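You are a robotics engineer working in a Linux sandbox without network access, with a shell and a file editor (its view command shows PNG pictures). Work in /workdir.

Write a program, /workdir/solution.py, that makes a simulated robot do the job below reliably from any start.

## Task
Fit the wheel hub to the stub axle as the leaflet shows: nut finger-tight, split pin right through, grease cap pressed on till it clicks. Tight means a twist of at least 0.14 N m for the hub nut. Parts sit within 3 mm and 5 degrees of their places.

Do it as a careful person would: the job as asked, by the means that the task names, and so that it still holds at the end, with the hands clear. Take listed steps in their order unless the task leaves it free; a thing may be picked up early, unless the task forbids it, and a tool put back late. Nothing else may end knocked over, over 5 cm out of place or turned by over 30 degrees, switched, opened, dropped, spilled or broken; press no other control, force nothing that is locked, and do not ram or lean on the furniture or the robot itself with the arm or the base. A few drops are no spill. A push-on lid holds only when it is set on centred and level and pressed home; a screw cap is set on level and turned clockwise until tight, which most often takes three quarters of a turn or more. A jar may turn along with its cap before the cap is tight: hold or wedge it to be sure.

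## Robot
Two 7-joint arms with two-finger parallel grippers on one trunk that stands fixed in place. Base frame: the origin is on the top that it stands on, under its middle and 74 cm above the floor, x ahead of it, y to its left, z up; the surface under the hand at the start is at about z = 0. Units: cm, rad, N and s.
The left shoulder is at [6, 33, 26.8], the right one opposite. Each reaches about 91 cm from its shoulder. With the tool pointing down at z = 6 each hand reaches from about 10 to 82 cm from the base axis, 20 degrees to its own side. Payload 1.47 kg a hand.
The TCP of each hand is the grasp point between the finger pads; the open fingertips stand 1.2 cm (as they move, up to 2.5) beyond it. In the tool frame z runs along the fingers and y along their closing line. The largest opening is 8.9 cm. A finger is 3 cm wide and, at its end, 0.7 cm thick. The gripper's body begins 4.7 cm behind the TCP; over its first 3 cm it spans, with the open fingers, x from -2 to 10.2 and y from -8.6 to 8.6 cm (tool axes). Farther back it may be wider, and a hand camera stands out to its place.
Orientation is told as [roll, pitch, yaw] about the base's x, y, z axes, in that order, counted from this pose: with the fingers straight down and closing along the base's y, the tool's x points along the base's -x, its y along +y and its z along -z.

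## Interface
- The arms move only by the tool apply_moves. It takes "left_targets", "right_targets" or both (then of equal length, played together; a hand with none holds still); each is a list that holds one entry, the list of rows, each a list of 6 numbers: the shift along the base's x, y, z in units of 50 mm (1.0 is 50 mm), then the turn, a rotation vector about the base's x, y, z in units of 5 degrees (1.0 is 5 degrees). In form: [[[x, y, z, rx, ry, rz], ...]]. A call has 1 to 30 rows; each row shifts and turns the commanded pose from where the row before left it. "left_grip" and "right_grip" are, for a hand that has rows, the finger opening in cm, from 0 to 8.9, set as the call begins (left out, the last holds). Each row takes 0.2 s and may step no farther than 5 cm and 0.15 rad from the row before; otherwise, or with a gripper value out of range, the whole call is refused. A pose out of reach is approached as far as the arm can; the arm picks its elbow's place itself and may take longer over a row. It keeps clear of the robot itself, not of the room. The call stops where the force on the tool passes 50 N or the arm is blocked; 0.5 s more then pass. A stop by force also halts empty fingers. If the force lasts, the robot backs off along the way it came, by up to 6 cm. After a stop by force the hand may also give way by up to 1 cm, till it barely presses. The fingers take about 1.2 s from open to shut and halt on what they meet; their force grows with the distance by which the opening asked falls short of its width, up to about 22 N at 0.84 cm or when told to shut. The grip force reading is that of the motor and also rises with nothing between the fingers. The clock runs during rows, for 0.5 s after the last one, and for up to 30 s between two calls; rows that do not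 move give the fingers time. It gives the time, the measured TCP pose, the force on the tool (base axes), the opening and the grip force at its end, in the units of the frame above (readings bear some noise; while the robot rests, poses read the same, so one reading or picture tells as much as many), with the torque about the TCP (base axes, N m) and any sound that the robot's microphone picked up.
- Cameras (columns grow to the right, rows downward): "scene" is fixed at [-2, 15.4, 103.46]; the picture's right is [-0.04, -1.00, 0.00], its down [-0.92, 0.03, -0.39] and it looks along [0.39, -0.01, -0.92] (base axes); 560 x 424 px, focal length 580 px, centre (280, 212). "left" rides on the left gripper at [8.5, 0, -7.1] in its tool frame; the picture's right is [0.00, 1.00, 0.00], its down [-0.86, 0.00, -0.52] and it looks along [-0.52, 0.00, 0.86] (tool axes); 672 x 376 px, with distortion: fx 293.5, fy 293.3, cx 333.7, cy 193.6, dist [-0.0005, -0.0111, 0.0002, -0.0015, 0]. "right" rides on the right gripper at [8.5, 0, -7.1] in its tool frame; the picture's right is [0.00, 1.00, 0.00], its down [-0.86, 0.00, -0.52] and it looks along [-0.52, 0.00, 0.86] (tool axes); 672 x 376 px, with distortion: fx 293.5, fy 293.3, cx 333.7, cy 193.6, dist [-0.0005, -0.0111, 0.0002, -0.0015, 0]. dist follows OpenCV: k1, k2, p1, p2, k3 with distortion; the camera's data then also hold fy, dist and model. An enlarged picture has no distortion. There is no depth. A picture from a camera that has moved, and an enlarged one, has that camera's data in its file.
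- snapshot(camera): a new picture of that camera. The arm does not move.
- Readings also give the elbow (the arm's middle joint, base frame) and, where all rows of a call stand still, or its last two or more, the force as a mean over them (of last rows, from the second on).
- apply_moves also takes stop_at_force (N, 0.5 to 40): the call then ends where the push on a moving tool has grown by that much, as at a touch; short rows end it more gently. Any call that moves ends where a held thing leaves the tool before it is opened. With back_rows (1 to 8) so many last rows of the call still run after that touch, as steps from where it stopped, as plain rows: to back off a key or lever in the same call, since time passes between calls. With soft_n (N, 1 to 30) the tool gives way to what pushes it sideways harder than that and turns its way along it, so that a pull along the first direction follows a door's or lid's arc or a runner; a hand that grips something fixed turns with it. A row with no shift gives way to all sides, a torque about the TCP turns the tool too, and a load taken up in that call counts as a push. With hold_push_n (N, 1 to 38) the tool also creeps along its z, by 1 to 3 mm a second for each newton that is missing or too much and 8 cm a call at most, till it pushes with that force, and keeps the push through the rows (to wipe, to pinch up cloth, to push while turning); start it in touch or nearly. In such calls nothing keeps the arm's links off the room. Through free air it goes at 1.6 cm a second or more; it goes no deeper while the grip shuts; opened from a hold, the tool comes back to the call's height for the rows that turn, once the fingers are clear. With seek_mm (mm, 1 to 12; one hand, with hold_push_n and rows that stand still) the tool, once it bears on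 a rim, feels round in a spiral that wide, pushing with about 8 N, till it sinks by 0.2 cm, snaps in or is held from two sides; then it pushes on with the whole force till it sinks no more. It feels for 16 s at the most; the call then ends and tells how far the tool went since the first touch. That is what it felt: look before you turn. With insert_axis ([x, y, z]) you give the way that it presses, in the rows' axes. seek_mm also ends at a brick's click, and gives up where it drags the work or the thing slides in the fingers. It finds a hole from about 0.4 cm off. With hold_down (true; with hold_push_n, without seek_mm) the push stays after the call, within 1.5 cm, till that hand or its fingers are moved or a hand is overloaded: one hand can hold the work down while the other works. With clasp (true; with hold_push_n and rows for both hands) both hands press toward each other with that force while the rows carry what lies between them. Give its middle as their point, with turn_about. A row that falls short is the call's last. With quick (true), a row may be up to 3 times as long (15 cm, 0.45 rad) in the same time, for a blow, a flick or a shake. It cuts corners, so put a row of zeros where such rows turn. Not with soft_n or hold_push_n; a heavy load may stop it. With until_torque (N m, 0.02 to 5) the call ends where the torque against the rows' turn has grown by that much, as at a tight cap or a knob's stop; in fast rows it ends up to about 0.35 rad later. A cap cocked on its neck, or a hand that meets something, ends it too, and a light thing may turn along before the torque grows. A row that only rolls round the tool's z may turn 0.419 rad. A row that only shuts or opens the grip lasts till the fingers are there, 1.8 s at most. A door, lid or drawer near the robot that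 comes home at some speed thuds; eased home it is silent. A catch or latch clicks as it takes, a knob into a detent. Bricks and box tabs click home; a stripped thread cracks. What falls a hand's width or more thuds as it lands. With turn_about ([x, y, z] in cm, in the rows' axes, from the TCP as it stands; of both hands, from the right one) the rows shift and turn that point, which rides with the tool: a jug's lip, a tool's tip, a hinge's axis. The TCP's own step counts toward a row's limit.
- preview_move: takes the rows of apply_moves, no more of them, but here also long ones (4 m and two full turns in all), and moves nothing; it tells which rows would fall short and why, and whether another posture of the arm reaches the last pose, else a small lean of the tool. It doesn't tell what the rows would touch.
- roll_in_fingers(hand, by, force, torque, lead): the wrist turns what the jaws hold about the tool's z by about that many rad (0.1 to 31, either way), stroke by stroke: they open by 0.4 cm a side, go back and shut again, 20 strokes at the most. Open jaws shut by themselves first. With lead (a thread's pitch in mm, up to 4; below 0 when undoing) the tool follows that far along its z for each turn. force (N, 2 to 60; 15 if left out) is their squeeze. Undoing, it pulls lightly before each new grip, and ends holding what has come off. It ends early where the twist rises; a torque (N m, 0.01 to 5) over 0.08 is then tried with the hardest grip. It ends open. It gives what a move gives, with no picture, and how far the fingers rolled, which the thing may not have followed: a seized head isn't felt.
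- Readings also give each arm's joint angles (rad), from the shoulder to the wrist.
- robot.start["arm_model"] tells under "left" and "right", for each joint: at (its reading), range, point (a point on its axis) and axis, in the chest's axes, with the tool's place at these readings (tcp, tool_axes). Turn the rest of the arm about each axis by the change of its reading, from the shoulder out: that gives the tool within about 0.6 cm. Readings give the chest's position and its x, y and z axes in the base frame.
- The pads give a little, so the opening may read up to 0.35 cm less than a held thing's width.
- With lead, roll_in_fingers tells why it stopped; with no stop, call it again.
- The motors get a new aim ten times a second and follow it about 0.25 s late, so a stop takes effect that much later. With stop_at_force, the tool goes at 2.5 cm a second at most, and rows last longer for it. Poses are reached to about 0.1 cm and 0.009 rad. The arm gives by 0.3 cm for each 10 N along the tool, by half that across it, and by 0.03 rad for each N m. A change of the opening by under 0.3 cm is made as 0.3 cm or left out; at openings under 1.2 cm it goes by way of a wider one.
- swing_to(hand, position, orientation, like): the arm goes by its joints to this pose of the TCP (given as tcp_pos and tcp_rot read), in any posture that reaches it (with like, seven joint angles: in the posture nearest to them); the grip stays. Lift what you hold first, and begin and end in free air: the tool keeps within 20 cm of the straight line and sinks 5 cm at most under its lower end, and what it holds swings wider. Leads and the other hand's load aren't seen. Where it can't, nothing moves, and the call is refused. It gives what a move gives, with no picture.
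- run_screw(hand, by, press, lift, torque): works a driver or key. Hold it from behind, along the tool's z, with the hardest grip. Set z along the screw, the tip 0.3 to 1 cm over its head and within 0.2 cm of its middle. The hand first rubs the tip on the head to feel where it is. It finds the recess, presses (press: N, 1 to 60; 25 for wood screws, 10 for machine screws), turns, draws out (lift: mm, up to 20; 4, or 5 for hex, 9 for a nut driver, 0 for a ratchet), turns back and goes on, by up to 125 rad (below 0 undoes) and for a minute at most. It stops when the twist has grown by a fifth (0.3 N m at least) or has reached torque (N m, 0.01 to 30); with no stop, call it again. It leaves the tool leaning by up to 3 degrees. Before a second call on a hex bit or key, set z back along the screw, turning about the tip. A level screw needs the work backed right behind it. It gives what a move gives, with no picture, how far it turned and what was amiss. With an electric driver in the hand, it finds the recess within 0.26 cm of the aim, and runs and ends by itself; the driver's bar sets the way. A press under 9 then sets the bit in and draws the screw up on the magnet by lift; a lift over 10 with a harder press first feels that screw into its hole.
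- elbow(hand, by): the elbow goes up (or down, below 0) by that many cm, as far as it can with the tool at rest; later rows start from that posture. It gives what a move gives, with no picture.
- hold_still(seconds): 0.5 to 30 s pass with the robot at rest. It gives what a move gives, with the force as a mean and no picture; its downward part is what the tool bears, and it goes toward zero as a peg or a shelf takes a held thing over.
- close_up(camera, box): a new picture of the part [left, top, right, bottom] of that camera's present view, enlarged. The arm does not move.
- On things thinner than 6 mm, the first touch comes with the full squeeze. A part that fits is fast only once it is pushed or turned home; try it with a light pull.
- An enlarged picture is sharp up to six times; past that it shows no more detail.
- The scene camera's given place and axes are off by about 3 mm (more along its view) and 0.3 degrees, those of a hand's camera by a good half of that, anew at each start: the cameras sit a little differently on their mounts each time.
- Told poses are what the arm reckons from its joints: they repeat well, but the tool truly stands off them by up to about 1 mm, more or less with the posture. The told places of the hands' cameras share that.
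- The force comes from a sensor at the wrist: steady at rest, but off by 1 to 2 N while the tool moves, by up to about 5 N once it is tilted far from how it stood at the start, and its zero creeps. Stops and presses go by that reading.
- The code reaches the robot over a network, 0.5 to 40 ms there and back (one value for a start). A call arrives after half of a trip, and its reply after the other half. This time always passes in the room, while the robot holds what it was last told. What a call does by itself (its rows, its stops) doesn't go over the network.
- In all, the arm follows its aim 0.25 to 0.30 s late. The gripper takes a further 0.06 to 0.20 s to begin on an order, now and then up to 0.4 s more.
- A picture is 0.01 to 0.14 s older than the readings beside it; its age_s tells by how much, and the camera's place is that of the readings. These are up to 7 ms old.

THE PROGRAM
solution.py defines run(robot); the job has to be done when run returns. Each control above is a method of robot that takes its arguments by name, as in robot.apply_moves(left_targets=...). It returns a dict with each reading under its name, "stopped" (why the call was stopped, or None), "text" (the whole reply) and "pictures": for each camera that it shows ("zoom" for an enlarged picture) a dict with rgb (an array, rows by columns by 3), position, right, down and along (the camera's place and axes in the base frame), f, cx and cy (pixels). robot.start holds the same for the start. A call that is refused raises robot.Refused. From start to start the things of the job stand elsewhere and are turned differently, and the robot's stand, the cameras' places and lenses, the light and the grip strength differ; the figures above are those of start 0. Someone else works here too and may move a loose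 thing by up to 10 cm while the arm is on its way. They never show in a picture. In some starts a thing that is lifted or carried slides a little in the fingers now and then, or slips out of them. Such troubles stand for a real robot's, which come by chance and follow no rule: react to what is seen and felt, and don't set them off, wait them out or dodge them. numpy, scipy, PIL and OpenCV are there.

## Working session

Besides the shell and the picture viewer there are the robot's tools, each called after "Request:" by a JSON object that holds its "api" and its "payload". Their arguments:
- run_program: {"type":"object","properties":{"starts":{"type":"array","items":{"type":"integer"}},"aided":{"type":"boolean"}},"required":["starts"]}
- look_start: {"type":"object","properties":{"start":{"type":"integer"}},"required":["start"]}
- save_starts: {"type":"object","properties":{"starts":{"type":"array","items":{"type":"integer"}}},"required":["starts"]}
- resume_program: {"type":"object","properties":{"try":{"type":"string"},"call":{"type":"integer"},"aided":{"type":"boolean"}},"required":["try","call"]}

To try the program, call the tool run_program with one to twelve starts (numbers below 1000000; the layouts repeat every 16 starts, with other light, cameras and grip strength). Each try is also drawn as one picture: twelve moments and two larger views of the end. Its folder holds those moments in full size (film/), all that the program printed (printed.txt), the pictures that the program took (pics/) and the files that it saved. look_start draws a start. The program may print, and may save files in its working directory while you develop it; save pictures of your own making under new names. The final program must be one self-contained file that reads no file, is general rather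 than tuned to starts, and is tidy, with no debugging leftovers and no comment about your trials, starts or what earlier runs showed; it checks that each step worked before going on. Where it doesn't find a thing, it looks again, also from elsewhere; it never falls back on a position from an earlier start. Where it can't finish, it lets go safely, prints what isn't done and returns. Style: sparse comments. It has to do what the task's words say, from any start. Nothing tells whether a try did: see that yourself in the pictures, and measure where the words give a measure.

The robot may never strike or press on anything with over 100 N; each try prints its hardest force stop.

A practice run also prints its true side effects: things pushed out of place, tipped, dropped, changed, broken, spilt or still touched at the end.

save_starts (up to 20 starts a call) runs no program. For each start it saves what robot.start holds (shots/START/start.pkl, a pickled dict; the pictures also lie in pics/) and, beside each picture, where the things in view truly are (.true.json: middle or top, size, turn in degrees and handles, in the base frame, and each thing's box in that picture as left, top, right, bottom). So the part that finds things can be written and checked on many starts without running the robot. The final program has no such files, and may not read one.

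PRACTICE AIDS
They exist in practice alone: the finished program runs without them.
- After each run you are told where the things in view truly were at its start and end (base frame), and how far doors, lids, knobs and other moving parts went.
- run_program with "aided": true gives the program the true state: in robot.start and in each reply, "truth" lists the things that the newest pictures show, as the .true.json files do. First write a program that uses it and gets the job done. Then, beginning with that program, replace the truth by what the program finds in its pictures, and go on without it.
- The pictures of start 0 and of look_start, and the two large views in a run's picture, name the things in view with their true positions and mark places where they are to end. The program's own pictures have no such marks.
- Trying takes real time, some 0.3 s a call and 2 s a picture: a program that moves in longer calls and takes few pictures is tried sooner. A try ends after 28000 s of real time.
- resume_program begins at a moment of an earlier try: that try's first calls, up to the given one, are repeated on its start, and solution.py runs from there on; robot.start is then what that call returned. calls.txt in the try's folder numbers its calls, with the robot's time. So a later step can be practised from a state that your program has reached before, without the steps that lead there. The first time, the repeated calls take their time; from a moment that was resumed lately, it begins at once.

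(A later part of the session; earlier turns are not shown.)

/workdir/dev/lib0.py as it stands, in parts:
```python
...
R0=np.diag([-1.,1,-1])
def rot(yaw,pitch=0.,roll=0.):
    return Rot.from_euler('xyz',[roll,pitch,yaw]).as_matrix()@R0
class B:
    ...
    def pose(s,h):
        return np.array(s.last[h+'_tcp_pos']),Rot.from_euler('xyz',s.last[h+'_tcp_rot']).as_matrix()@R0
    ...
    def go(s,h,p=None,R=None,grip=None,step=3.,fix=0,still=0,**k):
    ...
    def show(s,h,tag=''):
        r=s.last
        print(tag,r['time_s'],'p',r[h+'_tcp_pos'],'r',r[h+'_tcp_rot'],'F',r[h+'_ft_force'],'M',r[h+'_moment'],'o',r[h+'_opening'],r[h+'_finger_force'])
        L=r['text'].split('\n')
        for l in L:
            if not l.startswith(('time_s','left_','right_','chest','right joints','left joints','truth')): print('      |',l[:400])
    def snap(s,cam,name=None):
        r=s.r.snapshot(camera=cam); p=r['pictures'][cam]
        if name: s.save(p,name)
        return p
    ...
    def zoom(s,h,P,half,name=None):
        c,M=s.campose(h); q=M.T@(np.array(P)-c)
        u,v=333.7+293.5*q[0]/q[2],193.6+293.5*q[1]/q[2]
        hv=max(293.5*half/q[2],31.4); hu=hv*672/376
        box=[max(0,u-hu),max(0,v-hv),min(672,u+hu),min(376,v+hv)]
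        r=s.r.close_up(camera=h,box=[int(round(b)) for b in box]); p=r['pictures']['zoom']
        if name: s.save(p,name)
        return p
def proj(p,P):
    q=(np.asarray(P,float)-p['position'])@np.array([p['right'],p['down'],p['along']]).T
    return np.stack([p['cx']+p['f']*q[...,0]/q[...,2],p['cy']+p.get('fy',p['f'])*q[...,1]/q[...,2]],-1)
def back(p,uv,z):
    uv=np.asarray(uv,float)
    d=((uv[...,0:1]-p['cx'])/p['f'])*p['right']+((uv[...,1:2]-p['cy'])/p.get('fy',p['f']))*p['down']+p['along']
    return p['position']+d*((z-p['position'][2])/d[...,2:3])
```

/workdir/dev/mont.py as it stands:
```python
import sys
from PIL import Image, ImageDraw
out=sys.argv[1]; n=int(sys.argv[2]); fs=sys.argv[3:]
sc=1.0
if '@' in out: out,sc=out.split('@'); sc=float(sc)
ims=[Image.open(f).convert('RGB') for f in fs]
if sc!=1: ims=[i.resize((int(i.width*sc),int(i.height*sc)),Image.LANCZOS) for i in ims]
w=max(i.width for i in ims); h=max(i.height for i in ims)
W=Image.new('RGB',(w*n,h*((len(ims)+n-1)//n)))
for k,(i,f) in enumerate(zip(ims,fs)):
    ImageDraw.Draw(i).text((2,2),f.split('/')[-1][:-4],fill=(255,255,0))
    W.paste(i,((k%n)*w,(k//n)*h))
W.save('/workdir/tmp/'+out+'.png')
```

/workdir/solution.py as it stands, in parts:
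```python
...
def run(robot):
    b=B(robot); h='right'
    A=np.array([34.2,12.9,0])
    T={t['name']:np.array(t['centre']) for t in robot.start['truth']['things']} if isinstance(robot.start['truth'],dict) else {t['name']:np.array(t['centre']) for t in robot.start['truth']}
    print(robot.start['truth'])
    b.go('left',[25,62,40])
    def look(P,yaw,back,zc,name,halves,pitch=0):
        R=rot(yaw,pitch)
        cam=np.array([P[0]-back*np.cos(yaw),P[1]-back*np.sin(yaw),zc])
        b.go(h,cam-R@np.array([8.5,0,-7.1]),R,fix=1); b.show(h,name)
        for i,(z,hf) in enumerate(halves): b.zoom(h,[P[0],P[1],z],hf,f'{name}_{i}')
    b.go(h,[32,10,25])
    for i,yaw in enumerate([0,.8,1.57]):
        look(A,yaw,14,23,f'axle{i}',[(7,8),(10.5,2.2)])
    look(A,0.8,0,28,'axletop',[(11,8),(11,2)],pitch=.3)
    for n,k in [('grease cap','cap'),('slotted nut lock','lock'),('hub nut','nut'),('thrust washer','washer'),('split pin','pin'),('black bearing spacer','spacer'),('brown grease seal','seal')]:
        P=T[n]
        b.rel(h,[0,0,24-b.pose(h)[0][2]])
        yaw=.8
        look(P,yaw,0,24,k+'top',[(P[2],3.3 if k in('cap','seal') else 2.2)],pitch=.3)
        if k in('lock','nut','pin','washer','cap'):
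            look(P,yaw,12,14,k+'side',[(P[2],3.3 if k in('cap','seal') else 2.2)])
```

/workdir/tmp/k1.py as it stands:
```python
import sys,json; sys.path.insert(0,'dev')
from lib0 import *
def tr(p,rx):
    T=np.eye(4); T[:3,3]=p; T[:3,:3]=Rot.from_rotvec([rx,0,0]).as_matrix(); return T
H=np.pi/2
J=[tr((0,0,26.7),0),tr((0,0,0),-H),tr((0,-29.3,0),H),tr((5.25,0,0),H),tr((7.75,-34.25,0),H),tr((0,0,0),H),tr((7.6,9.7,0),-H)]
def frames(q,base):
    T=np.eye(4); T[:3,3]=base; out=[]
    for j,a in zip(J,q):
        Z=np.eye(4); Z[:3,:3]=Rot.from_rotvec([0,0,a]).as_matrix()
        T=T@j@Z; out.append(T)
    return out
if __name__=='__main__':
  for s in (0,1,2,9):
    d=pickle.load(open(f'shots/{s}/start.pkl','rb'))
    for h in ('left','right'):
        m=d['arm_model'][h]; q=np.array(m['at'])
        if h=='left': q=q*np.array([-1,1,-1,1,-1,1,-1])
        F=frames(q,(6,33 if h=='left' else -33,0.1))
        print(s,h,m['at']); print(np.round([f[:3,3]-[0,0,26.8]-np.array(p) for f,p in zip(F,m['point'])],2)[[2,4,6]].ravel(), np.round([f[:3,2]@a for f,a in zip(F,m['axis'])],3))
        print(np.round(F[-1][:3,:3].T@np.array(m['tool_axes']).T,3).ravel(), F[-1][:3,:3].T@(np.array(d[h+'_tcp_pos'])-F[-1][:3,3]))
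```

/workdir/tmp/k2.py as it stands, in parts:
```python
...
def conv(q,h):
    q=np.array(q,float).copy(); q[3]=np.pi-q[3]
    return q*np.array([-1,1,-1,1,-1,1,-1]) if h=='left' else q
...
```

View /workdir/tmp/a.png

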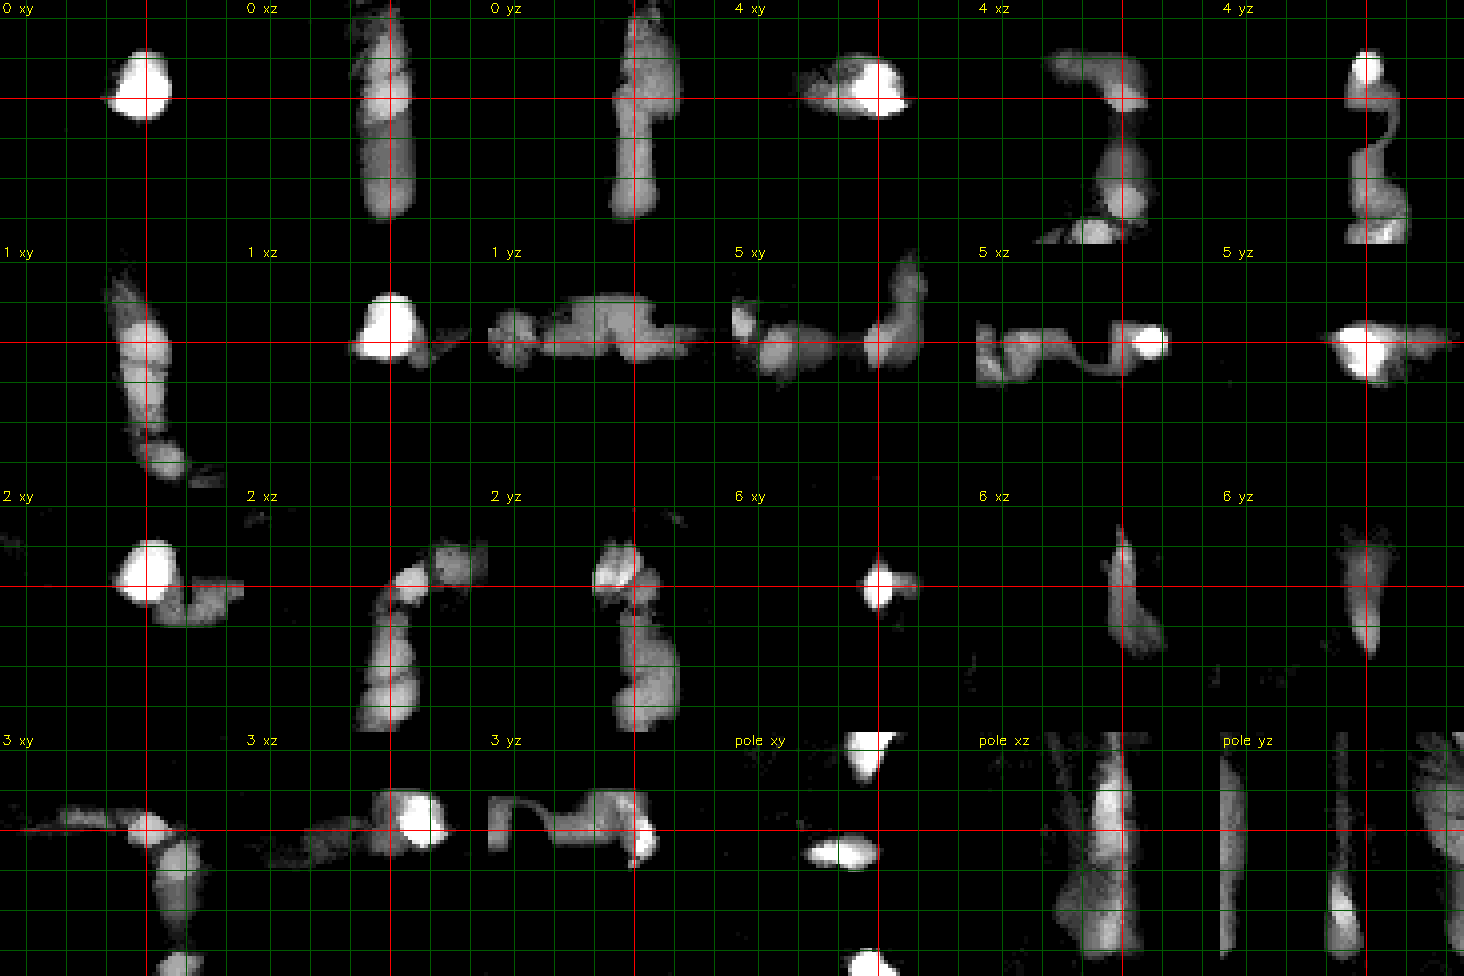

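```bash
cd /workdir; cat >> dev/lib0.py <<'EOF'
BASE={'left':np.array([6,33.,0]),'right':np.array([6,-33.,0])}
def cyl(h,p,R):
    d=p-BASE[h]; az=np.arctan2(d[1],d[0]); e=Rot.from_matrix(R@R0).as_euler('xyz')
    return np.array([np.hypot(*d[:2]),az,d[2],(e[2]-az)%(2*np.pi),e[1]])
def uncyl(h,c):
    return BASE[h]+[c[0]*np.cos(c[1]),c[0]*np.sin(c[1]),c[2]],rot(c[1]+c[3],c[4])
def arcrows(h,p0,Ra,p,R):
    a,b=cyl(h,p0,Ra),cyl(h,p,R); d=b-a
    n=int(np.ceil(max(1,np.linalg.norm([d[0],d[1]*max(a[0],b[0]),d[2]])/3.5,np.hypot(d[1]+d[3],d[4])/.14,abs(d[1])/.12)))
    rows=[]
    for i in range(1,n+1):
        q,Q=uncyl(h,a+d*i/n) if i<n else (p,R)
        rows.append(np.r_[(q-p0)/5,Rot.from_matrix(Q@Ra.T).as_rotvec()/np.radians(5)]); p0,Ra=q,Q
    return rows
LOG=[]
def arc(s,h,p,R,grip=None,fix=1):
    rows=arcrows(h,*s.pose(h),np.array(p,float),R)
    while rows:
        q0=s.last[h+'_joint angles']
        r=s.rows(h,rows[:30],grip); LOG.append((h,q0,rows[:30],r[h+'_joint angles'])); rows=rows[30:]
        if r['stopped']: print('STOP',r['stopped']); return r
    return s.go(h,p,R,fix=fix-1) if fix else r
B.arc=arc
def park(s,h):
    c=cyl(h,*s.pose(h)); c[0]=25; c[2]=60
    s.arc(h,*uncyl(h,c),fix=0)
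B.park=park
def azim(h,P): return np.arctan2(P[1]-BASE[h][1],P[0]-BASE[h][0])
EOF
cat > dev/e2.py <<'EOF'
def run(robot):
    b=B(robot); h='right'
    T={t['name']:np.array(t['centre']) for t in robot.start['truth']}
    b.park('left'); b.show('left'); print(b.last['left_joint angles']); b.snap('left','parkleft')
    b.arc(h,*uncyl(h,[32,.6,25,np.pi,0])); b.show(h); print(b.last['right_joint angles'])
    def look(P,psi,back,zc,name,half,pitch=0):
        yaw=azim(h,P)+psi
        R=rot(yaw,pitch)
        cam=np.array([P[0]-back*np.cos(yaw),P[1]-back*np.sin(yaw),zc])
        b.arc(h,cam-R@np.array([8.5,0,-7.1]),R); b.show(h,name); print(b.last['right_joint angles'])
        b.zoom(h,P,half,name)
    for n,k,hf in [('large taper bearing','large',3),('brown grease seal','seal',3.3),('small taper bearing','small',2.5),('black bearing spacer','spacer',2.5),('wheel hub','hub',6.5),('orange centring ring','ring',3.5),('hub nut','nut',2)]:
        P=T[n]; r=np.hypot(*(P-BASE[h])[:2])
        psi=np.pi/2 if k in('small','spacer') else np.pi/2*3
        look(P,psi,0,27,k+'top',hf,pitch=.3)
        look(P,np.pi if k!='ring' else psi,16,24,k+'side',hf)
    b.arc(h,*uncyl(h,[32,-.6,20,np.pi,0]))
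    for r in (20,18,16,14,12,10.5):
        for tilt in (0,15,30,45):
            p,R=uncyl(h,[r,-.6,2.5,np.pi,-np.radians(tilt)])
            p1=p+[0,0,15]
            rows=arcrows(h,*b.pose(h),p1,R)+[[0,0,-.5,0,0,0]]*6
            t=robot.preview_move(right_targets=[[list(map(float,x)) for x in rows]])
            print(r,tilt,len(rows),t['text'][:330].replace('\n',' | '))
    print(t.keys())
    for g in (8.9,5.5,3,1,0):
        b.rows(h,[np.zeros(6)],grip=g); b.show(h); b.snap(h,f'grip{int(g)}')
    pickle.dump(LOG,open('log.pkl','wb'))
EOF
cat dev/lib0.py dev/e2.py > solution.py
```

```text
(no output)
```

Request:
{"api": "run_program", "payload": {"starts": [13], "aided": true}}

```text
start 13: the program ran to its end; ended at 71 s after 82 calls; force stops 0; side effects: none; picture: runs/007_start13/film.png
truly, at the start (base frame, cm): brown grease seal middle [14.7, -14.1, 0.4], turned -85.0 degrees; large taper bearing middle [23.7, -24.7, 0.8], turned 64.0 degrees; black bearing spacer middle [17.2, 12.5, 1.1], turned -51.0 degrees; wheel hub middle [23.0, 2.7, 2.7], turned 59.0 degrees; small taper bearing middle [8.2, 4.2, 0.7], turned 36.0 degrees; thrust washer middle [46.6, -32.1, 1.5], turned -72.0 degrees; slotted nut lock middle [29.4, -19.8, 0.9], turned 3.0 degrees; split pin middle [48.5, -38.0, 1.5], turned -72.0 degrees; orange centring ring middle [62.2, -28.0, 0.5], turned 29.0 degrees; hub nut middle [35.1, -22.6, 0.5], turned -109.0 degrees; grease cap middle [44.9, -12.7, 1.9], turned 86.0 degrees; ribbed parts rest middle [47.6, -35.3, 0.7], turned -72.0 degrees; leaflet middle [56.9, 4.1, 13.3], turned -55.0 degrees
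truly, at the end (base frame, cm): brown grease seal middle [14.7, -14.1, 0.4], turned -85.0 degrees; large taper bearing middle [23.7, -24.7, 0.8], turned 64.0 degrees; black bearing spacer middle [17.2, 12.5, 1.1], turned -51.0 degrees; wheel hub middle [23.0, 2.7, 2.7], turned 59.0 degrees; small taper bearing middle [8.2, 4.2, 0.7], turned 36.0 degrees; thrust washer middle [46.6, -32.1, 1.5], turned -72.0 degrees; slotted nut lock middle [29.4, -19.8, 0.9], turned 3.0 degrees; split pin middle [48.5, -38.0, 1.5], turned -72.0 degrees; orange centring ring middle [62.2, -28.0, 0.5], turned 29.0 degrees; hub nut middle [35.1, -22.6, 0.5], turned -109.0 degrees; grease cap middle [44.9, -12.7, 1.9], turned 86.0 degrees; ribbed parts rest middle [47.6, -35.3, 0.7], turned -72.0 degrees

nutside 60.7 p [42.25, -20.09, 16.87] r [-0.005, 0.0, -2.792] F [0.2, -0.1, 0.2] M [0.01, 0.04, 0.0] o 8.88 0.2
[0.452, -0.208, -0.108, 2.442, -0.023, 0.908, 0.01]
20 0 10 every row is in reach
20 15 10 every row is in reach
20 30 10 every row is in reach
20 45 12 every row is in reach
18 0 11 every row is in reach
18 15 11 every row is in reach
18 30 11 every row is in reach
18 45 12 every row is in reach
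16 0 11 right hand would fall short: row 10, 11 (row 10: joint 2, 4 at its end (1 is at the shoulder); short by 1.6 cm and 0.0 rad; another posture of the arm reaches the last pose)
16 15 11 every row is in reach
16 30 11 every row is in reach
16 45 12 every row is in reach
14 0 12 right hand would fall short: row 10, 11, 12 (row 10: joint 2, 4 at its end (1 is at the shoulder); short by 2.3 cm and 0.0 rad; another posture of the arm reaches the last pose)
14 15 12 every row is in reach
14 30 12 every row is in reach
14 45 12 every row is in reach
12 0 12 right hand would fall short: row 6, 9, 10, 11, 12 (row 6: the arm would meet the robot's body; short by 1.1 cm and 0.0 rad; no clear posture reaches the last pose from here; it does with the tool turned by [-0.052, 0.262, 0.0] rad about the base axes)
12 15 12 every row is in reach
12 30 12 every row is in reach
12 45 12 every row is in reach
10.5 0 13 right hand would fall short: row 7, 10, 11, 12, 13 (row 7: the arm would meet the robot's body; short by 2.7 cm and 0.0 rad; no clear posture reaches the last pose from here; it does with the tool turned by [-0.087, 0.506, 0.0] rad about the base axes)
10.5 15 13 right hand would fall short: row 12 (row 12: the arm would meet the robot's body; short by 2.1 cm and 0.0 rad; no clear posture reaches the last pose from here; it does with the tool turned by [0.209, -0.14, -0.07] rad about the base axes)
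10.5 30 13 every row is in reach
10.5 45 13 every row is in reach
dict_keys(['stopped', 'text', 'every row is in reach', 'truth', 'pictures'])
 65.3 p [32.43, -51.05, 19.91] r [-0.005, 0.002, 2.545] F [0.3, 0.0, 0.1] M [0.0, 0.05, 0.0] o 8.88 0.0
 66.8 p [32.43, -51.05, 19.91] r [-0.005, 0.002, 2.545] F [0.4, 0.0, 0.1] M [0.0, 0.05, 0.0] o 5.47 0.1
 68.3 p [32.43, -51.06, 19.91] r [-0.005, 0.002, 2.545] F [0.3, -0.1, 0.1] M [0.02, 0.05, 0.0] o 3.0 0.0
 69.8 p [32.43, -51.05, 19.91] r [-0.005, 0.002, 2.545] F [0.4, 0.0, 0.1] M [-0.01, 0.07, 0.0] o 1.01 0.0
 71.1 p [32.43, -51.05, 19.91] r [-0.005, 0.002, 2.545] F [0.4, -0.1, 0.1] M [0.01, 0.06, 0.0] o 0.0 16.6
```

```bash
cd /workdir/runs/007_start13; head -42 printed.txt | cut -c1-220; python3 ../../dev/mont.py a@0.8 3 largetop.png largeside.png sealside.png smalltop.png smallside.png spacerside.png hubtop.png hubside.png ringside.png nutside.png grip3.png parkleft.png
```

```text
 2.2 p [22.65, 14.35, 59.93] r [-0.002, -0.002, 0.0] F [0.1, -0.2, -0.5] M [0.03, 0.01, 0.0] o 8.88 0.1
[0.73, -0.297, 0.065, 1.155, 0.026, 2.281, -2.334]
 6.0 p [38.55, -24.97, 29.61] r [0.0, -0.002, 1.586] F [0.2, 0.0, 0.2] M [0.01, 0.03, 0.0] o 8.88 0.0
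      | right hand out of reach, approached as far as the arm can: row 1 (row 1: the arm would meet the robot's body; short by 0.7 cm and 0.122 rad)
[2.67, -1.904, -0.408, 2.096, -1.185, 2.721, -3.07]
largetop 11.3 p [26.28, -30.17, 17.62] r [0.0, 0.305, -1.133] F [-0.1, 0.2, 0.2] M [-0.03, -0.02, 0.0] o 8.88 0.0
[1.197, -1.721, -1.004, 2.765, -0.805, 1.775, -1.07]
largeside 15.2 p [30.47, -21.55, 16.87] r [0.0, 0.0, -2.704] F [0.0, -0.1, 0.1] M [0.02, 0.01, 0.0] o 8.88 0.0
[1.339, -0.953, -0.822, 2.74, -0.682, 1.25, 0.595]
sealtop 20.1 p [20.14, -16.64, 17.74] r [-0.001, 0.304, -0.434] F [0.2, 0.4, -0.1] M [-0.05, 0.04, 0.03] o 8.88 0.1
[1.829, -1.518, -1.002, 2.759, -0.733, 1.611, -1.175]
sealside 23.9 p [17.81, -7.36, 16.91] r [0.0, -0.002, -1.999] F [0.1, 0.1, 0.0] M [-0.02, 0.02, 0.01] o 8.88 0.1
[1.89, -0.778, -0.709, 2.724, -0.531, 1.122, 0.45]
smalltop 26.9 p [5.4, 3.2, 17.57] r [-0.005, 0.258, -3.016] F [-0.2, -0.5, 0.3] M [0.05, -0.03, 0.02] o 8.88 0.1
      | right hand out of reach, approached as far as the arm can: row 1 (row 1: the arm would meet the robot's body; short by 1.7 cm and 0.087 rad)
[1.894, -0.298, -0.164, 2.512, -0.375, 0.965, 1.833]
smallside 30.7 p [8.59, 11.72, 16.85] r [0.002, -0.002, -1.634] F [-0.1, 0.0, 0.2] M [-0.01, -0.01, 0.0] o 8.88 0.1
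[2.004, 0.002, -0.49, 2.22, 0.0, 0.922, 0.005]
spacertop 34.8 p [11.28, 13.9, 17.67] r [-0.002, 0.302, 2.901] F [0.0, -0.3, 0.2] M [0.05, 0.0, 0.01] o 8.88 0.0
[2.086, 0.133, -0.52, 2.065, -0.265, 1.049, 1.951]
spacerside 38.7 p [18.99, 19.77, 16.86] r [-0.002, 0.005, -1.812] F [0.0, 0.1, 0.3] M [0.0, -0.01, 0.0] o 8.88 0.0
[1.689, 0.318, -0.401, 1.84, 0.147, 1.007, -0.101]
hubtop 42.1 p [28.47, 0.22, 17.63] r [0.002, 0.298, -0.443] F [0.1, 0.4, 0.1] M [-0.06, 0.02, 0.03] o 8.88 0.1
[1.393, -0.12, -0.546, 2.316, 0.264, 1.025, -1.995]
hubside 46.1 p [26.21, 9.44, 16.85] r [-0.002, -0.005, -2.012] F [0.2, 0.0, 0.0] M [0.0, 0.02, 0.0] o 8.88 0.1
[1.424, 0.075, -0.304, 2.133, 0.03, 0.942, -0.026]
ringtop 51.4 p [62.63, -34.12, 17.73] r [-0.005, 0.297, -1.482] F [-0.2, 0.2, 0.2] M [-0.04, -0.03, -0.01] o 8.88 0.0
[0.358, 0.489, -0.604, 1.625, 0.585, 1.262, -2.089]
ringside 53.8 p [61.61, -20.58, 16.84] r [-0.003, 0.004, -1.482] F [0.2, 0.0, 0.2] M [0.01, 0.04, 0.0] o 8.88 0.0
[0.759, 0.466, -0.648, 1.698, 0.316, 1.087, -1.646]
nuttop 56.8 p [37.14, -28.27, 17.76] r [-0.007, 0.3, -1.223] F [0.1, 0.1, 0.4] M [-0.03, 0.01, 0.01] o 8.88 0.1
[0.717, -0.51, -0.707, 2.578, -0.038, 1.052, -1.808]
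nutside 60.7 p [42.25, -20.09, 16.87] r [-0.005, 0.0, -2.792] F [0.2, -0.1, 0.2] M [0.01, 0.04, 0.0] o 8.88 0.2
[0.452, -0.208, -0.108, 2.442, -0.023, 0.908, 0.01]
20 0 10 every row is in reach
20 15 10 every row is in reach
20 30 10 every row is in reach
20 45 12 every row is in reach
18 0 11 every row is in reach
18 15 11 every row is in reach
18 30 11 every row is in reach
18 45 12 every row is in reach
```

View /workdir/tmp/a.png

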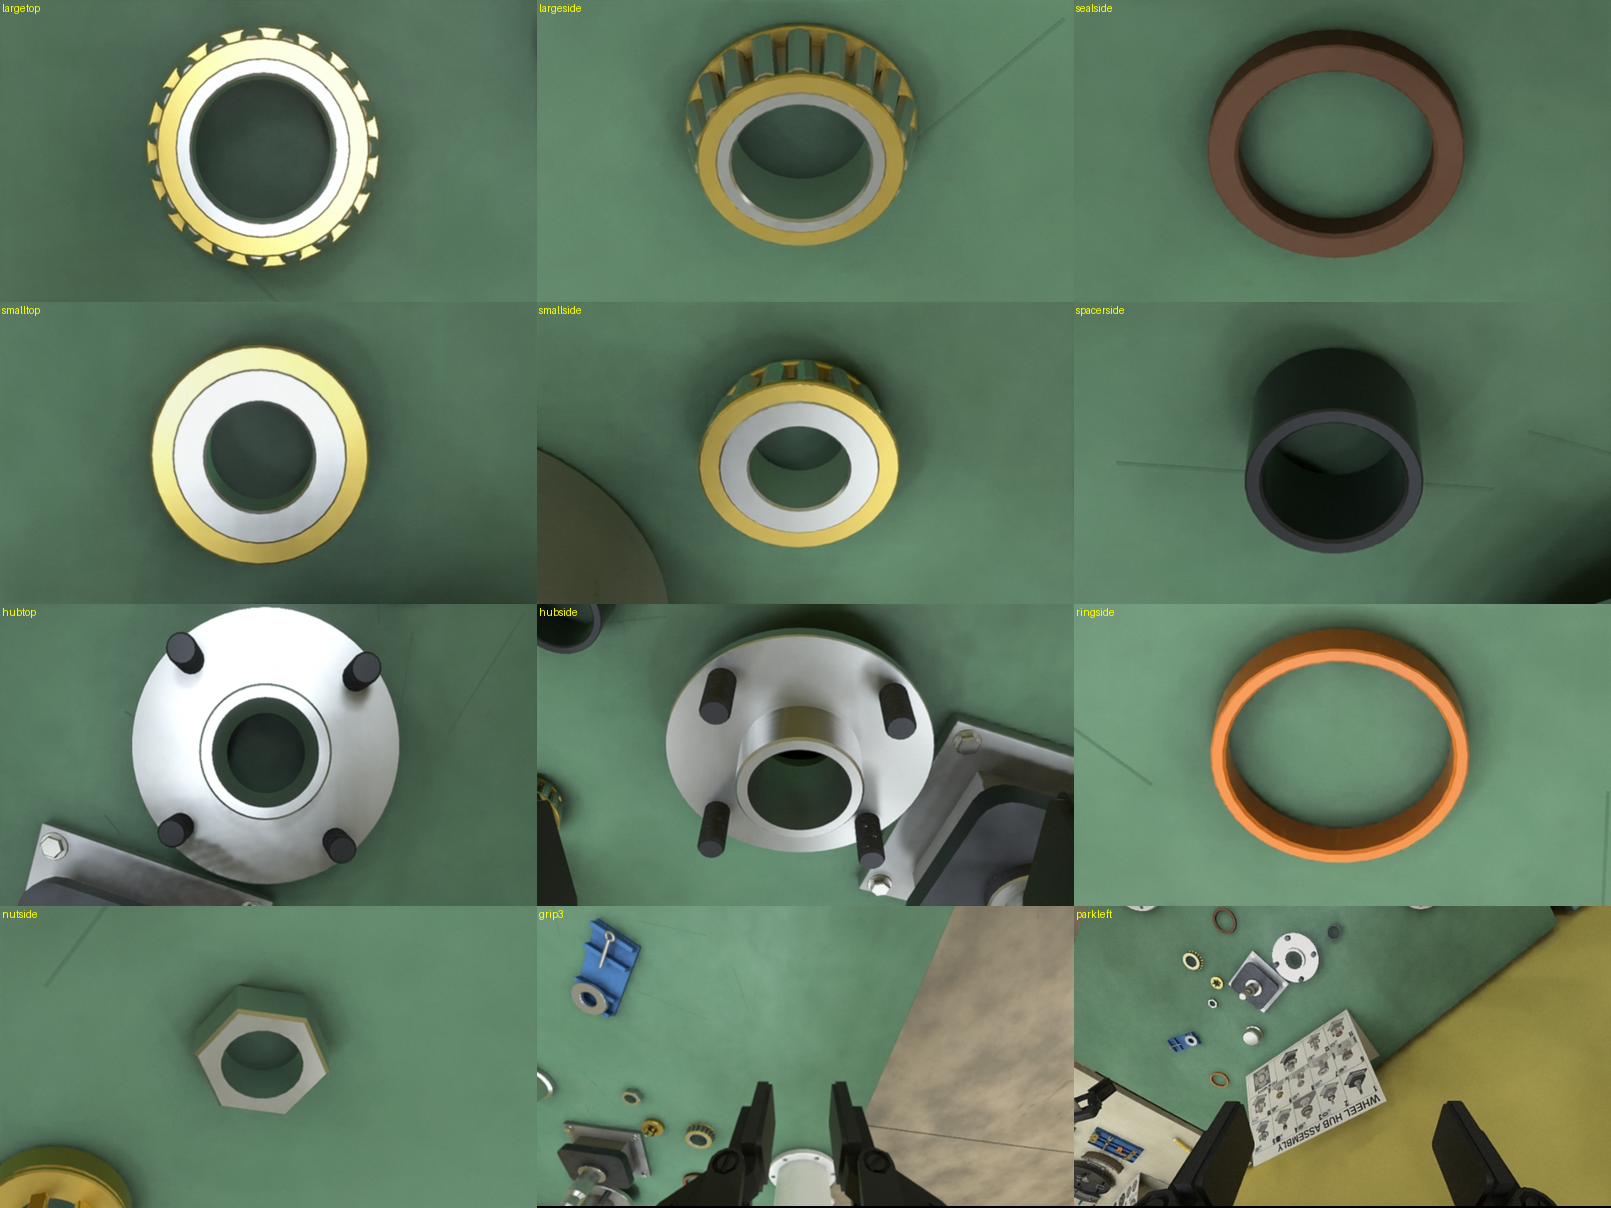

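```bash
cd /workdir; cat > tmp/k4.py <<'EOF'
from k2 import *
LOG=pickle.load(open('runs/007_start13/log.pkl','rb'))
def fk(q,h):
    F=frames(conv(q,h),BASE[h]+[0,0,.1]); T=F[-1]; p=T[:3,3]+15*T[:3,2]
    sg=np.array([1,1,1,-1,1,1,1])*(np.array([-1,1,-1,1,-1,1,-1]) if h=='left' else 1)
    Jc=np.array([np.r_[np.cross(f[:3,2],p-f[:3,3])/100,f[:3,2]]*s for f,s in zip(F,sg)]).T
    return p,T[:3,:3],Jc
def sim(h,q,rows,k=0,qr=None):
    q=np.array(q); p,R,_=fk(q,h)
    for r in rows:
        for s in range(2):
            p=p+r[:3]*2.5; R=Rot.from_rotvec(r[3:]*np.radians(2.5)).as_matrix()@R
            for it in range(2):
                a,A,Jc=fk(q,h); e=np.r_[(p-a)/100,Rot.from_matrix(R@A.T).as_rotvec()]
                Ji=np.linalg.pinv(Jc); q=q+Ji@e
                if k: q=q+k*(np.eye(7)-Ji@Jc)@(qr-q)
    return q
for h,q0,rows,q1 in LOG:
    q=sim(h,q0,rows); n=np.linalg.svd(fk(np.array(q1),h)[2])[2][-1]; n*=np.sign(n[2])
    print(len(rows),np.round(q0,2),np.round(q1,2),'null err',round((np.array(q1)-q)@n,2),np.round(n,2))
EOF
python3 tmp/k4.py; python3 - <<'EOF'
import pickle
for s in range(0,20):
    d=pickle.load(open(f'/workdir/shots/{s}/start.pkl','rb')); print(s,[round(x,1) for x in d['left_joint angles']],[round(x,1) for x in d['right_joint angles']],d['left_tcp_rot'][2],d['right_tcp_rot'][2])
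EOF
```

```text
8 [ 0.74 -0.29  0.09  1.87  0.02  1.56 -2.33] [ 0.73 -0.3   0.06  1.16  0.03  2.28 -2.33] null err -0.0 [-0.82 -0.02  0.48 -0.    0.19  0.01 -0.24]
27 [ 1.3  -0.88 -0.84  2.13 -0.62  1.66 -2.53] [ 2.67 -1.9  -0.41  2.1  -1.18  2.72 -3.06] null err 1.75 [ 0.59 -0.22  0.46 -0.08 -0.07  0.52  0.34]
26 [ 2.67 -1.9  -0.41  2.1  -1.18  2.72 -3.07] [ 2.67 -1.9  -0.41  2.1  -1.18  2.72 -3.07] null err -0.37 [ 0.59 -0.22  0.46 -0.08 -0.07  0.52  0.34]
12 [ 1.2  -1.72 -1.    2.76 -0.8   1.78 -1.07] [ 1.34 -0.95 -0.82  2.74 -0.68  1.25  0.6 ] null err -0.01 [-0.5   0.41  0.36  0.06  0.41 -0.35 -0.39]
17 [ 1.34 -0.95 -0.82  2.74 -0.68  1.25  0.6 ] [ 1.83 -1.52 -1.    2.76 -0.74  1.61 -1.18] null err 0.0 [-0.4   0.58  0.11  0.07  0.32 -0.45 -0.43]
12 [ 1.83 -1.52 -1.    2.76 -0.73  1.61 -1.18] [ 1.89 -0.77 -0.71  2.72 -0.53  1.12  0.45] null err -0.01 [-0.54  0.31  0.46  0.05  0.43 -0.24 -0.38]
9 [ 1.89 -0.78 -0.71  2.72 -0.53  1.12  0.45] [ 1.89 -0.3  -0.16  2.51 -0.38  0.96  1.84] null err 0.05 [-0.69  0.03  0.66  0.02  0.22 -0.07 -0.18]
11 [ 1.89 -0.3  -0.16  2.51 -0.38  0.96  1.83] [ 2.    0.   -0.49  2.22 -0.    0.92 -0.01] null err 0.05 [-0.71  0.    0.71 -0.    0.    0.   -0.  ]
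13 [ 2.    0.   -0.49  2.22  0.    0.92  0.  ] [ 2.09  0.13 -0.52  2.06 -0.26  1.05  1.95] null err -0.1 [-0.68 -0.05  0.71 -0.01 -0.12  0.03  0.09]
12 [ 2.09  0.13 -0.52  2.06 -0.26  1.05  1.95] [ 1.69  0.32 -0.4   1.83  0.14  1.02 -0.1 ] null err 0.02 [-0.62 -0.09  0.7   0.01 -0.28 -0.03  0.19]
10 [ 1.69  0.32 -0.4   1.84  0.15  1.01 -0.1 ] [ 1.39 -0.13 -0.55  2.32  0.26  1.02 -1.99] null err 0.08 [-0.71  0.06  0.69 -0.01  0.12  0.03 -0.1 ]
12 [ 1.39 -0.12 -0.55  2.32  0.26  1.02 -2.  ] [ 1.42  0.07 -0.3   2.14  0.03  0.93 -0.02] null err -0.02 [-0.7  -0.02  0.71  0.   -0.06 -0.    0.05]
19 [ 1.42  0.08 -0.3   2.13  0.03  0.94 -0.03] [ 0.36  0.48 -0.6   1.63  0.6   1.25 -2.09] null err -0.0 [-0.53 -0.18  0.7   0.03 -0.35 -0.16  0.2 ]
4 [ 0.36  0.49 -0.6   1.62  0.58  1.26 -2.09] [ 0.77  0.46 -0.65  1.71  0.31  1.07 -1.64] null err -0.02 [-0.53 -0.19  0.68  0.02 -0.39 -0.09  0.25]
8 [ 0.76  0.47 -0.65  1.7   0.32  1.09 -1.65] [ 0.71 -0.52 -0.7   2.59 -0.04  1.04 -1.8 ] null err -0.03 [-0.59  0.25  0.55  0.    0.41 -0.02 -0.36]
12 [ 0.72 -0.51 -0.71  2.58 -0.04  1.05 -1.81] [ 0.45 -0.21 -0.1   2.44 -0.03  0.91  0.03] null err 0.03 [-0.7   0.01  0.68  0.    0.18 -0.   -0.14]
11 [ 0.45 -0.21 -0.11  2.44 -0.02  0.91  0.01] [-0.1  -0.55 -0.45  2.58 -0.27  1.08  0.24] null err -0.01 [-0.64  0.16  0.57  0.02  0.37 -0.09 -0.32]
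0 [-1.0, -0.4, 0.5, 2.0, 0.2, 1.5, 2.5] [0.8, 0.1, 0.1, 1.5, -0.0, 1.5, -2.3] 0.002 0.0
1 [0.8, -0.1, 0.1, 1.8, 0.0, 1.5, -2.2] [-1.0, -0.5, 0.3, 2.1, 0.2, 1.6, 2.4] 0.0 -0.001
2 [0.6, 0.2, 0.2, 1.4, -0.0, 1.6, -2.4] [-0.9, -0.7, 0.3, 2.2, 0.2, 1.6, 2.6] 0.0 0.0
3 [-1.1, -0.3, 0.5, 1.9, 0.1, 1.5, 2.5] [0.5, 0.2, 0.2, 1.4, -0.0, 1.5, -2.4] 0.0 -0.002
4 [0.8, 0.2, 0.1, 1.5, -0.0, 1.5, -2.2] [-1.0, -0.5, 0.4, 2.0, 0.2, 1.6, 2.5] -0.002 -0.002
5 [-1.0, -0.5, 0.4, 2.1, 0.2, 1.5, 2.5] [0.6, 0.2, 0.2, 1.5, -0.0, 1.4, -2.4] 0.0 0.0
6 [0.6, 0.2, 0.2, 1.5, -0.0, 1.4, -2.4] [1.0, -0.9, -0.6, 2.3, -0.4, 1.6, -2.5] 0.0 0.0
7 [0.7, 0.0, 0.1, 1.5, -0.0, 1.6, -2.3] [-1.1, -0.3, 0.6, 2.0, 0.2, 1.4, 2.6] 0.0 0.0
8 [0.7, -0.0, 0.1, 1.6, 0.0, 1.6, -2.4] [1.1, -0.8, -0.6, 2.2, -0.4, 1.7, -2.5] 0.0 -0.002
9 [0.9, -0.1, 0.1, 1.6, 0.0, 1.6, -2.2] [-1.5, -0.3, -0.1, 2.0, -0.0, 1.4, 1.6] 0.002 0.0
10 [0.8, -0.1, 0.1, 1.7, 0.0, 1.5, -2.2] [-0.9, -0.7, 0.4, 2.2, 0.2, 1.6, 2.6] 0.0 0.0
11 [0.8, -0.1, 0.2, 1.6, 0.0, 1.6, -2.2] [-1.1, -0.4, 0.4, 2.1, 0.2, 1.5, 2.4] 0.0 -0.002
12 [0.7, 0.0, 0.1, 1.7, -0.0, 1.4, -2.3] [-0.9, -0.3, 0.2, 2.1, 0.1, 1.4, 2.5] 0.0 0.0
13 [0.7, -0.3, 0.1, 1.9, 0.0, 1.6, -2.3] [1.3, -0.9, -0.8, 2.1, -0.6, 1.7, -2.5] -0.002 0.0
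14 [-0.8, -0.7, 0.2, 2.0, 0.1, 1.7, 2.5] [0.2, 0.0, 0.7, 1.7, -0.0, 1.4, -2.3] 0.0 0.002
15 [0.8, -0.1, 0.1, 1.6, 0.0, 1.6, -2.2] [-0.9, -0.7, 0.3, 2.1, 0.2, 1.7, 2.5] 0.0 0.0
16 [-0.9, -0.7, 0.3, 2.1, 0.2, 1.7, 2.5] [0.8, 0.1, 0.1, 1.6, -0.0, 1.5, -2.3] 0.0 0.0
17 [0.7, 0.0, 0.2, 1.7, -0.0, 1.4, -2.3] [-1.0, -0.4, 0.3, 1.9, 0.1, 1.6, 2.4] 0.0 0.0
18 [0.7, 0.0, 0.1, 1.7, -0.0, 1.4, -2.3] [-0.9, -0.7, 0.3, 2.2, 0.2, 1.7, 2.5] 0.0 0.0
19 [-0.8, -0.5, 0.2, 1.9, 0.1, 1.7, 2.5] [0.7, 0.0, 0.1, 1.5, 0.0, 1.6, -2.4] 0.0 -0.002
```

```bash
cd /workdir; cat > tmp/p1.py <<'EOF'
import sys; sys.path.insert(0,'dev')
from lib0 import *
from scipy.optimize import minimize
from scipy.signal import find_peaks
L=lambda n: pickle.load(open(f'runs/{n}.pkl','rb'))[0]
def polar(p,c,z,rs,n=180):
    a=np.linspace(0,2*np.pi,n,endpoint=False)
    P=np.stack([c[0]+np.outer(np.cos(a),rs),c[1]+np.outer(np.sin(a),rs),np.full((n,len(rs)),z)],-1)
    uv=proj(p,P).astype(np.float32)
    im=cv2.remap(p['rgb'].astype(np.float32),uv[...,0],uv[...,1],cv2.INTER_LINEAR,borderMode=cv2.BORDER_REPLICATE)
    return im,np.linalg.norm(np.gradient(im,axis=1),axis=2)
a='003_start0/';b='007_start13/'
rows=[]
for n,z,R in [(b+'largetop',1.5,2.7),(b+'sealtop',.7,3),(b+'smalltop',1.4,2.3),(b+'spacertop',2.3,2),(b+'hubtop',5.4,3),(b+'ringtop',1,3.2),(b+'nuttop',1,1.6),(a+'captop_0',3.9,2.8),(a+'locktop_0',.9,1.9),(a+'washertop_0',1.8,2),(a+'axletop_1',13,1.5)]:
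    p=L(n); c0=back(p,(336,189),z)[:2]; rs=np.arange(.5,R,.01)
    sc=lambda c:-(np.sqrt(polar(p,c,z,rs,90)[1]).mean(0)**4).sum()
    c=min([c0+[i*.06,j*.06] for i in range(-8,9) for j in range(-8,9)],key=sc)
    c=minimize(sc,c,method='Nelder-Mead',options=dict(xatol=1e-3,initial_simplex=[c,c+[.03,0],c+[0,.03]])).x
    im,g=polar(p,c,z,rs); g=np.median(g,0); pk=find_peaks(g,height=1.5,prominence=1)[0]
    print(n,np.round(c,2),'cam',p['position'],[(round(rs[i],2),int(g[i])) for i in pk])
EOF
python3 tmp/p1.py | sed 's/np.float64//g'
```

```text
007_start13/largetop [ 23.46 -24.71] cam [ 23.6  -24.73  26.98] [((1.3), 9), ((1.37), 13), ((1.42), 77), ((1.65), 66), ((1.69), 57), ((2.02), 70), ((2.06), 36), ((2.23), 50)]
007_start13/sealtop [ 14.43 -14.19] cam [ 14.57 -14.08  27.08] [((2.08), 15), ((2.12), 15), ((2.21), 13), ((2.75), 10), ((2.79), 11)]
007_start13/smalltop [8.07 4.35] cam [11.66  4.01 26.64] [((0.97), 12), ((1.02), 73), ((1.54), 66), ((1.58), 55), ((1.94), 63)]
007_start13/spacertop [17.1  12.58] cam [16.98 12.47 27.02] [((1.26), 5), ((1.37), 11), ((1.43), 31), ((1.67), 29), ((1.71), 22)]
007_start13/hubtop [22.73  2.66] cam [22.87  2.83 26.93] [((1.5), 5), ((2.06), 47), ((2.49), 40), ((2.56), 38)]
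007_start13/ringtop [ 61.98 -27.91] cam [ 62.03 -28.04  27.04] [((2.52), 10), ((2.6), 18), ((2.68), 18), ((2.95), 22)]
007_start13/nuttop [ 34.85 -22.56] cam [ 35.02 -22.56  27.08] [((0.82), 76), ((1.15), 17), ((1.21), 11)]
003_start0/captop_0 [26.52  5.73] cam [26.45  5.61 24.  ] [((2.08), 101), ((2.37), 12), ((2.41), 9)]
003_start0/locktop_0 [18.22 12.32] cam [18.16 12.14 24.01] [((0.85), 24), ((0.88), 107), ((1.59), 103), ((1.63), 15)]
003_start0/washertop_0 [30.31 -6.48] cam [30.12 -6.5  24.11] [((0.82), 26), ((0.9), 118), ((1.75), 115), ((1.79), 13)]
003_start0/axletop_1 [34.07 12.97] cam [34.14 13.04 27.97] [((0.74), 3), ((1.02), 64), ((1.31), 147), ((1.35), 25)]
```

```bash
cd /workdir; cat > tmp/p2.py <<'EOF'
exec(open('tmp/p1.py').read().split("a='003")[0])
def ray(p,uv):
    d=((uv[0]-p['cx'])/p['f'])*p['right']+((uv[1]-p['cy'])/p['f'])*p['down']+p['along']; return p['position'],d/np.linalg.norm(d)
def free(p,c,z,r,w=.06):
    # 3D circle fit
    x=np.array([c[0],c[1],z]); 
    def sc(x):
        im,g=polar(p,x[:2],x[2],r+np.array([-.015,0,.015]),120); return -np.sqrt(g[:,1]).mean()
    x=min([x+[i*.04,j*.04,0] for i in range(-12,13) for j in range(-12,13)],key=sc)
    return x
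b='007_start13/'
def merid(n,c,z,r,rr):
    p=L(b+n); x=free(p,c,z,r); print(n,np.round(x,2))
    d=p['position'][:2]-x[:2]; d/=np.linalg.norm(d); a0=np.arctan2(d[1],d[0])
    for R in rr:
        zs=np.arange(-.3,z+.6,.01); a=a0+np.linspace(-.5,.5,41)
        P=np.stack(np.broadcast_arrays(x[0]+R*np.cos(a)[:,None],x[1]+R*np.sin(a)[:,None],zs[None]),-1); uv=proj(p,P).astype(np.float32)
        im=cv2.remap(p['rgb'].astype(np.float32),uv[...,0],uv[...,1],cv2.INTER_LINEAR); g=np.median(np.linalg.norm(np.gradient(im,axis=1),axis=2),0)
        print('  r',R,[(round(float(zs[i]),2),int(g[i])) for i in find_peaks(g,height=1.2,prominence=.8)[0]])
    return p,x
merid('largeside',(23.46,-24.71),1.5,1.42,[2.45,2.06])
merid('smallside',(8.07,4.35),1.4,1.02,[2.0,1.6])
merid('sealside',(14.43,-14.19),.7,2.2,[2.8])
merid('ringside',(61.98,-27.91),1,2.68,[2.95])
merid('spacerside',(17.1,12.58),2.3,1.43,[1.71])
p,x=merid('hubside',(22.73,2.66),5.4,2.06,[5.8,2.58])
t=L(b+'hubtop')
for z in (2.6,2.8,3,3.2): print(z,np.linalg.norm(back(t,(133/.8,(747-604)/.8),z)-back(t,(399/.8,(747-604)/.8),z))/2,np.linalg.norm(back(p,((666-537.6)/.8,(745-604)/.8),z)-back(p,((934-537.6)/.8,(745-604)/.8),z))/2)
for z in (4.8,5,5.2,5.4):
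  print(z,[np.round(back(t,(u/.8,(v-604)/.8),z)[:2]-[22.73,2.66],2) for u,v in [(181,647),(366,667),(171,833),(342,849)]],[np.round(back(p,((u-537.6)/.8,(v-604)/.8),z)[:2]-x[:2],2) for u,v in [(714,712),(901,728),(710,847),(871,859)]])
EOF
python3 tmp/p2.py
```

```text
largeside [ 23.62 -24.55   1.5 ]
  r 2.45 [(0.3, 10), (0.43, 3)]
  r 2.06 [(1.3, 4), (1.45, 11), (1.56, 7)]
smallside [7.87 4.27 1.4 ]
  r 2.0 [(0.57, 5), (0.71, 3), (1.34, 11), (1.45, 12)]
  r 1.6 [(-0.14, 5), (-0.09, 6), (0.03, 2), (0.69, 11), (0.8, 11), (1.39, 11), (1.48, 15)]
sealside [ 14.43 -14.03   0.7 ]
  r 2.8 [(0.02, 6), (0.67, 7), (0.79, 3)]
ringside [ 61.94 -27.91   1.  ]
  r 2.95 [(0.06, 3), (0.97, 13), (1.09, 11), (1.54, 10)]
spacerside [16.9  12.58  2.3 ]
  r 1.71 [(0.03, 6), (2.23, 4), (2.34, 8), (2.7, 5), (2.74, 4)]
hubside [22.77  2.94  5.4 ]
  r 5.8 [(2.58, 5), (3.17, 5), (3.35, 6)]
  r 2.58 [(3.13, 4), (5.3, 6), (5.54, 7)]
2.6 5.781517024792503 5.7937039171697915
2.8 5.733991196393059 5.7394303441752275
3 5.6864653679936135 5.685156771180664
3.2 5.63893953959417 5.6308831981861
4.8 [array([-4.9, -1.2]), array([-1.24,  4.85]), array([ 1.19, -4.88]), array([4.82, 1.2 ])] [array([-1.48,  4.42]), array([4.6 , 0.74]), array([-5.13, -1.6 ]), array([ 0.92, -5.27])]
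5 [array([-4.86, -1.19]), array([-1.22,  4.81]), array([ 1.18, -4.83]), array([4.77, 1.19])] [array([-1.39,  4.53]), array([4.62, 0.88]), array([-5.  , -1.43]), array([ 0.98, -5.07])]
5.2 [array([-4.81, -1.18]), array([-1.21,  4.76]), array([ 1.17, -4.79]), array([4.73, 1.18])] [array([-1.3 ,  4.63]), array([4.64, 1.02]), array([-4.88, -1.27]), array([ 1.05, -4.86])]
5.4 [array([-4.77, -1.17]), array([-1.2 ,  4.72]), array([ 1.16, -4.74]), array([4.69, 1.17])] [array([-1.22,  4.73]), array([4.67, 1.16]), array([-4.75, -1.1 ]), array([ 1.11, -4.66])]
```

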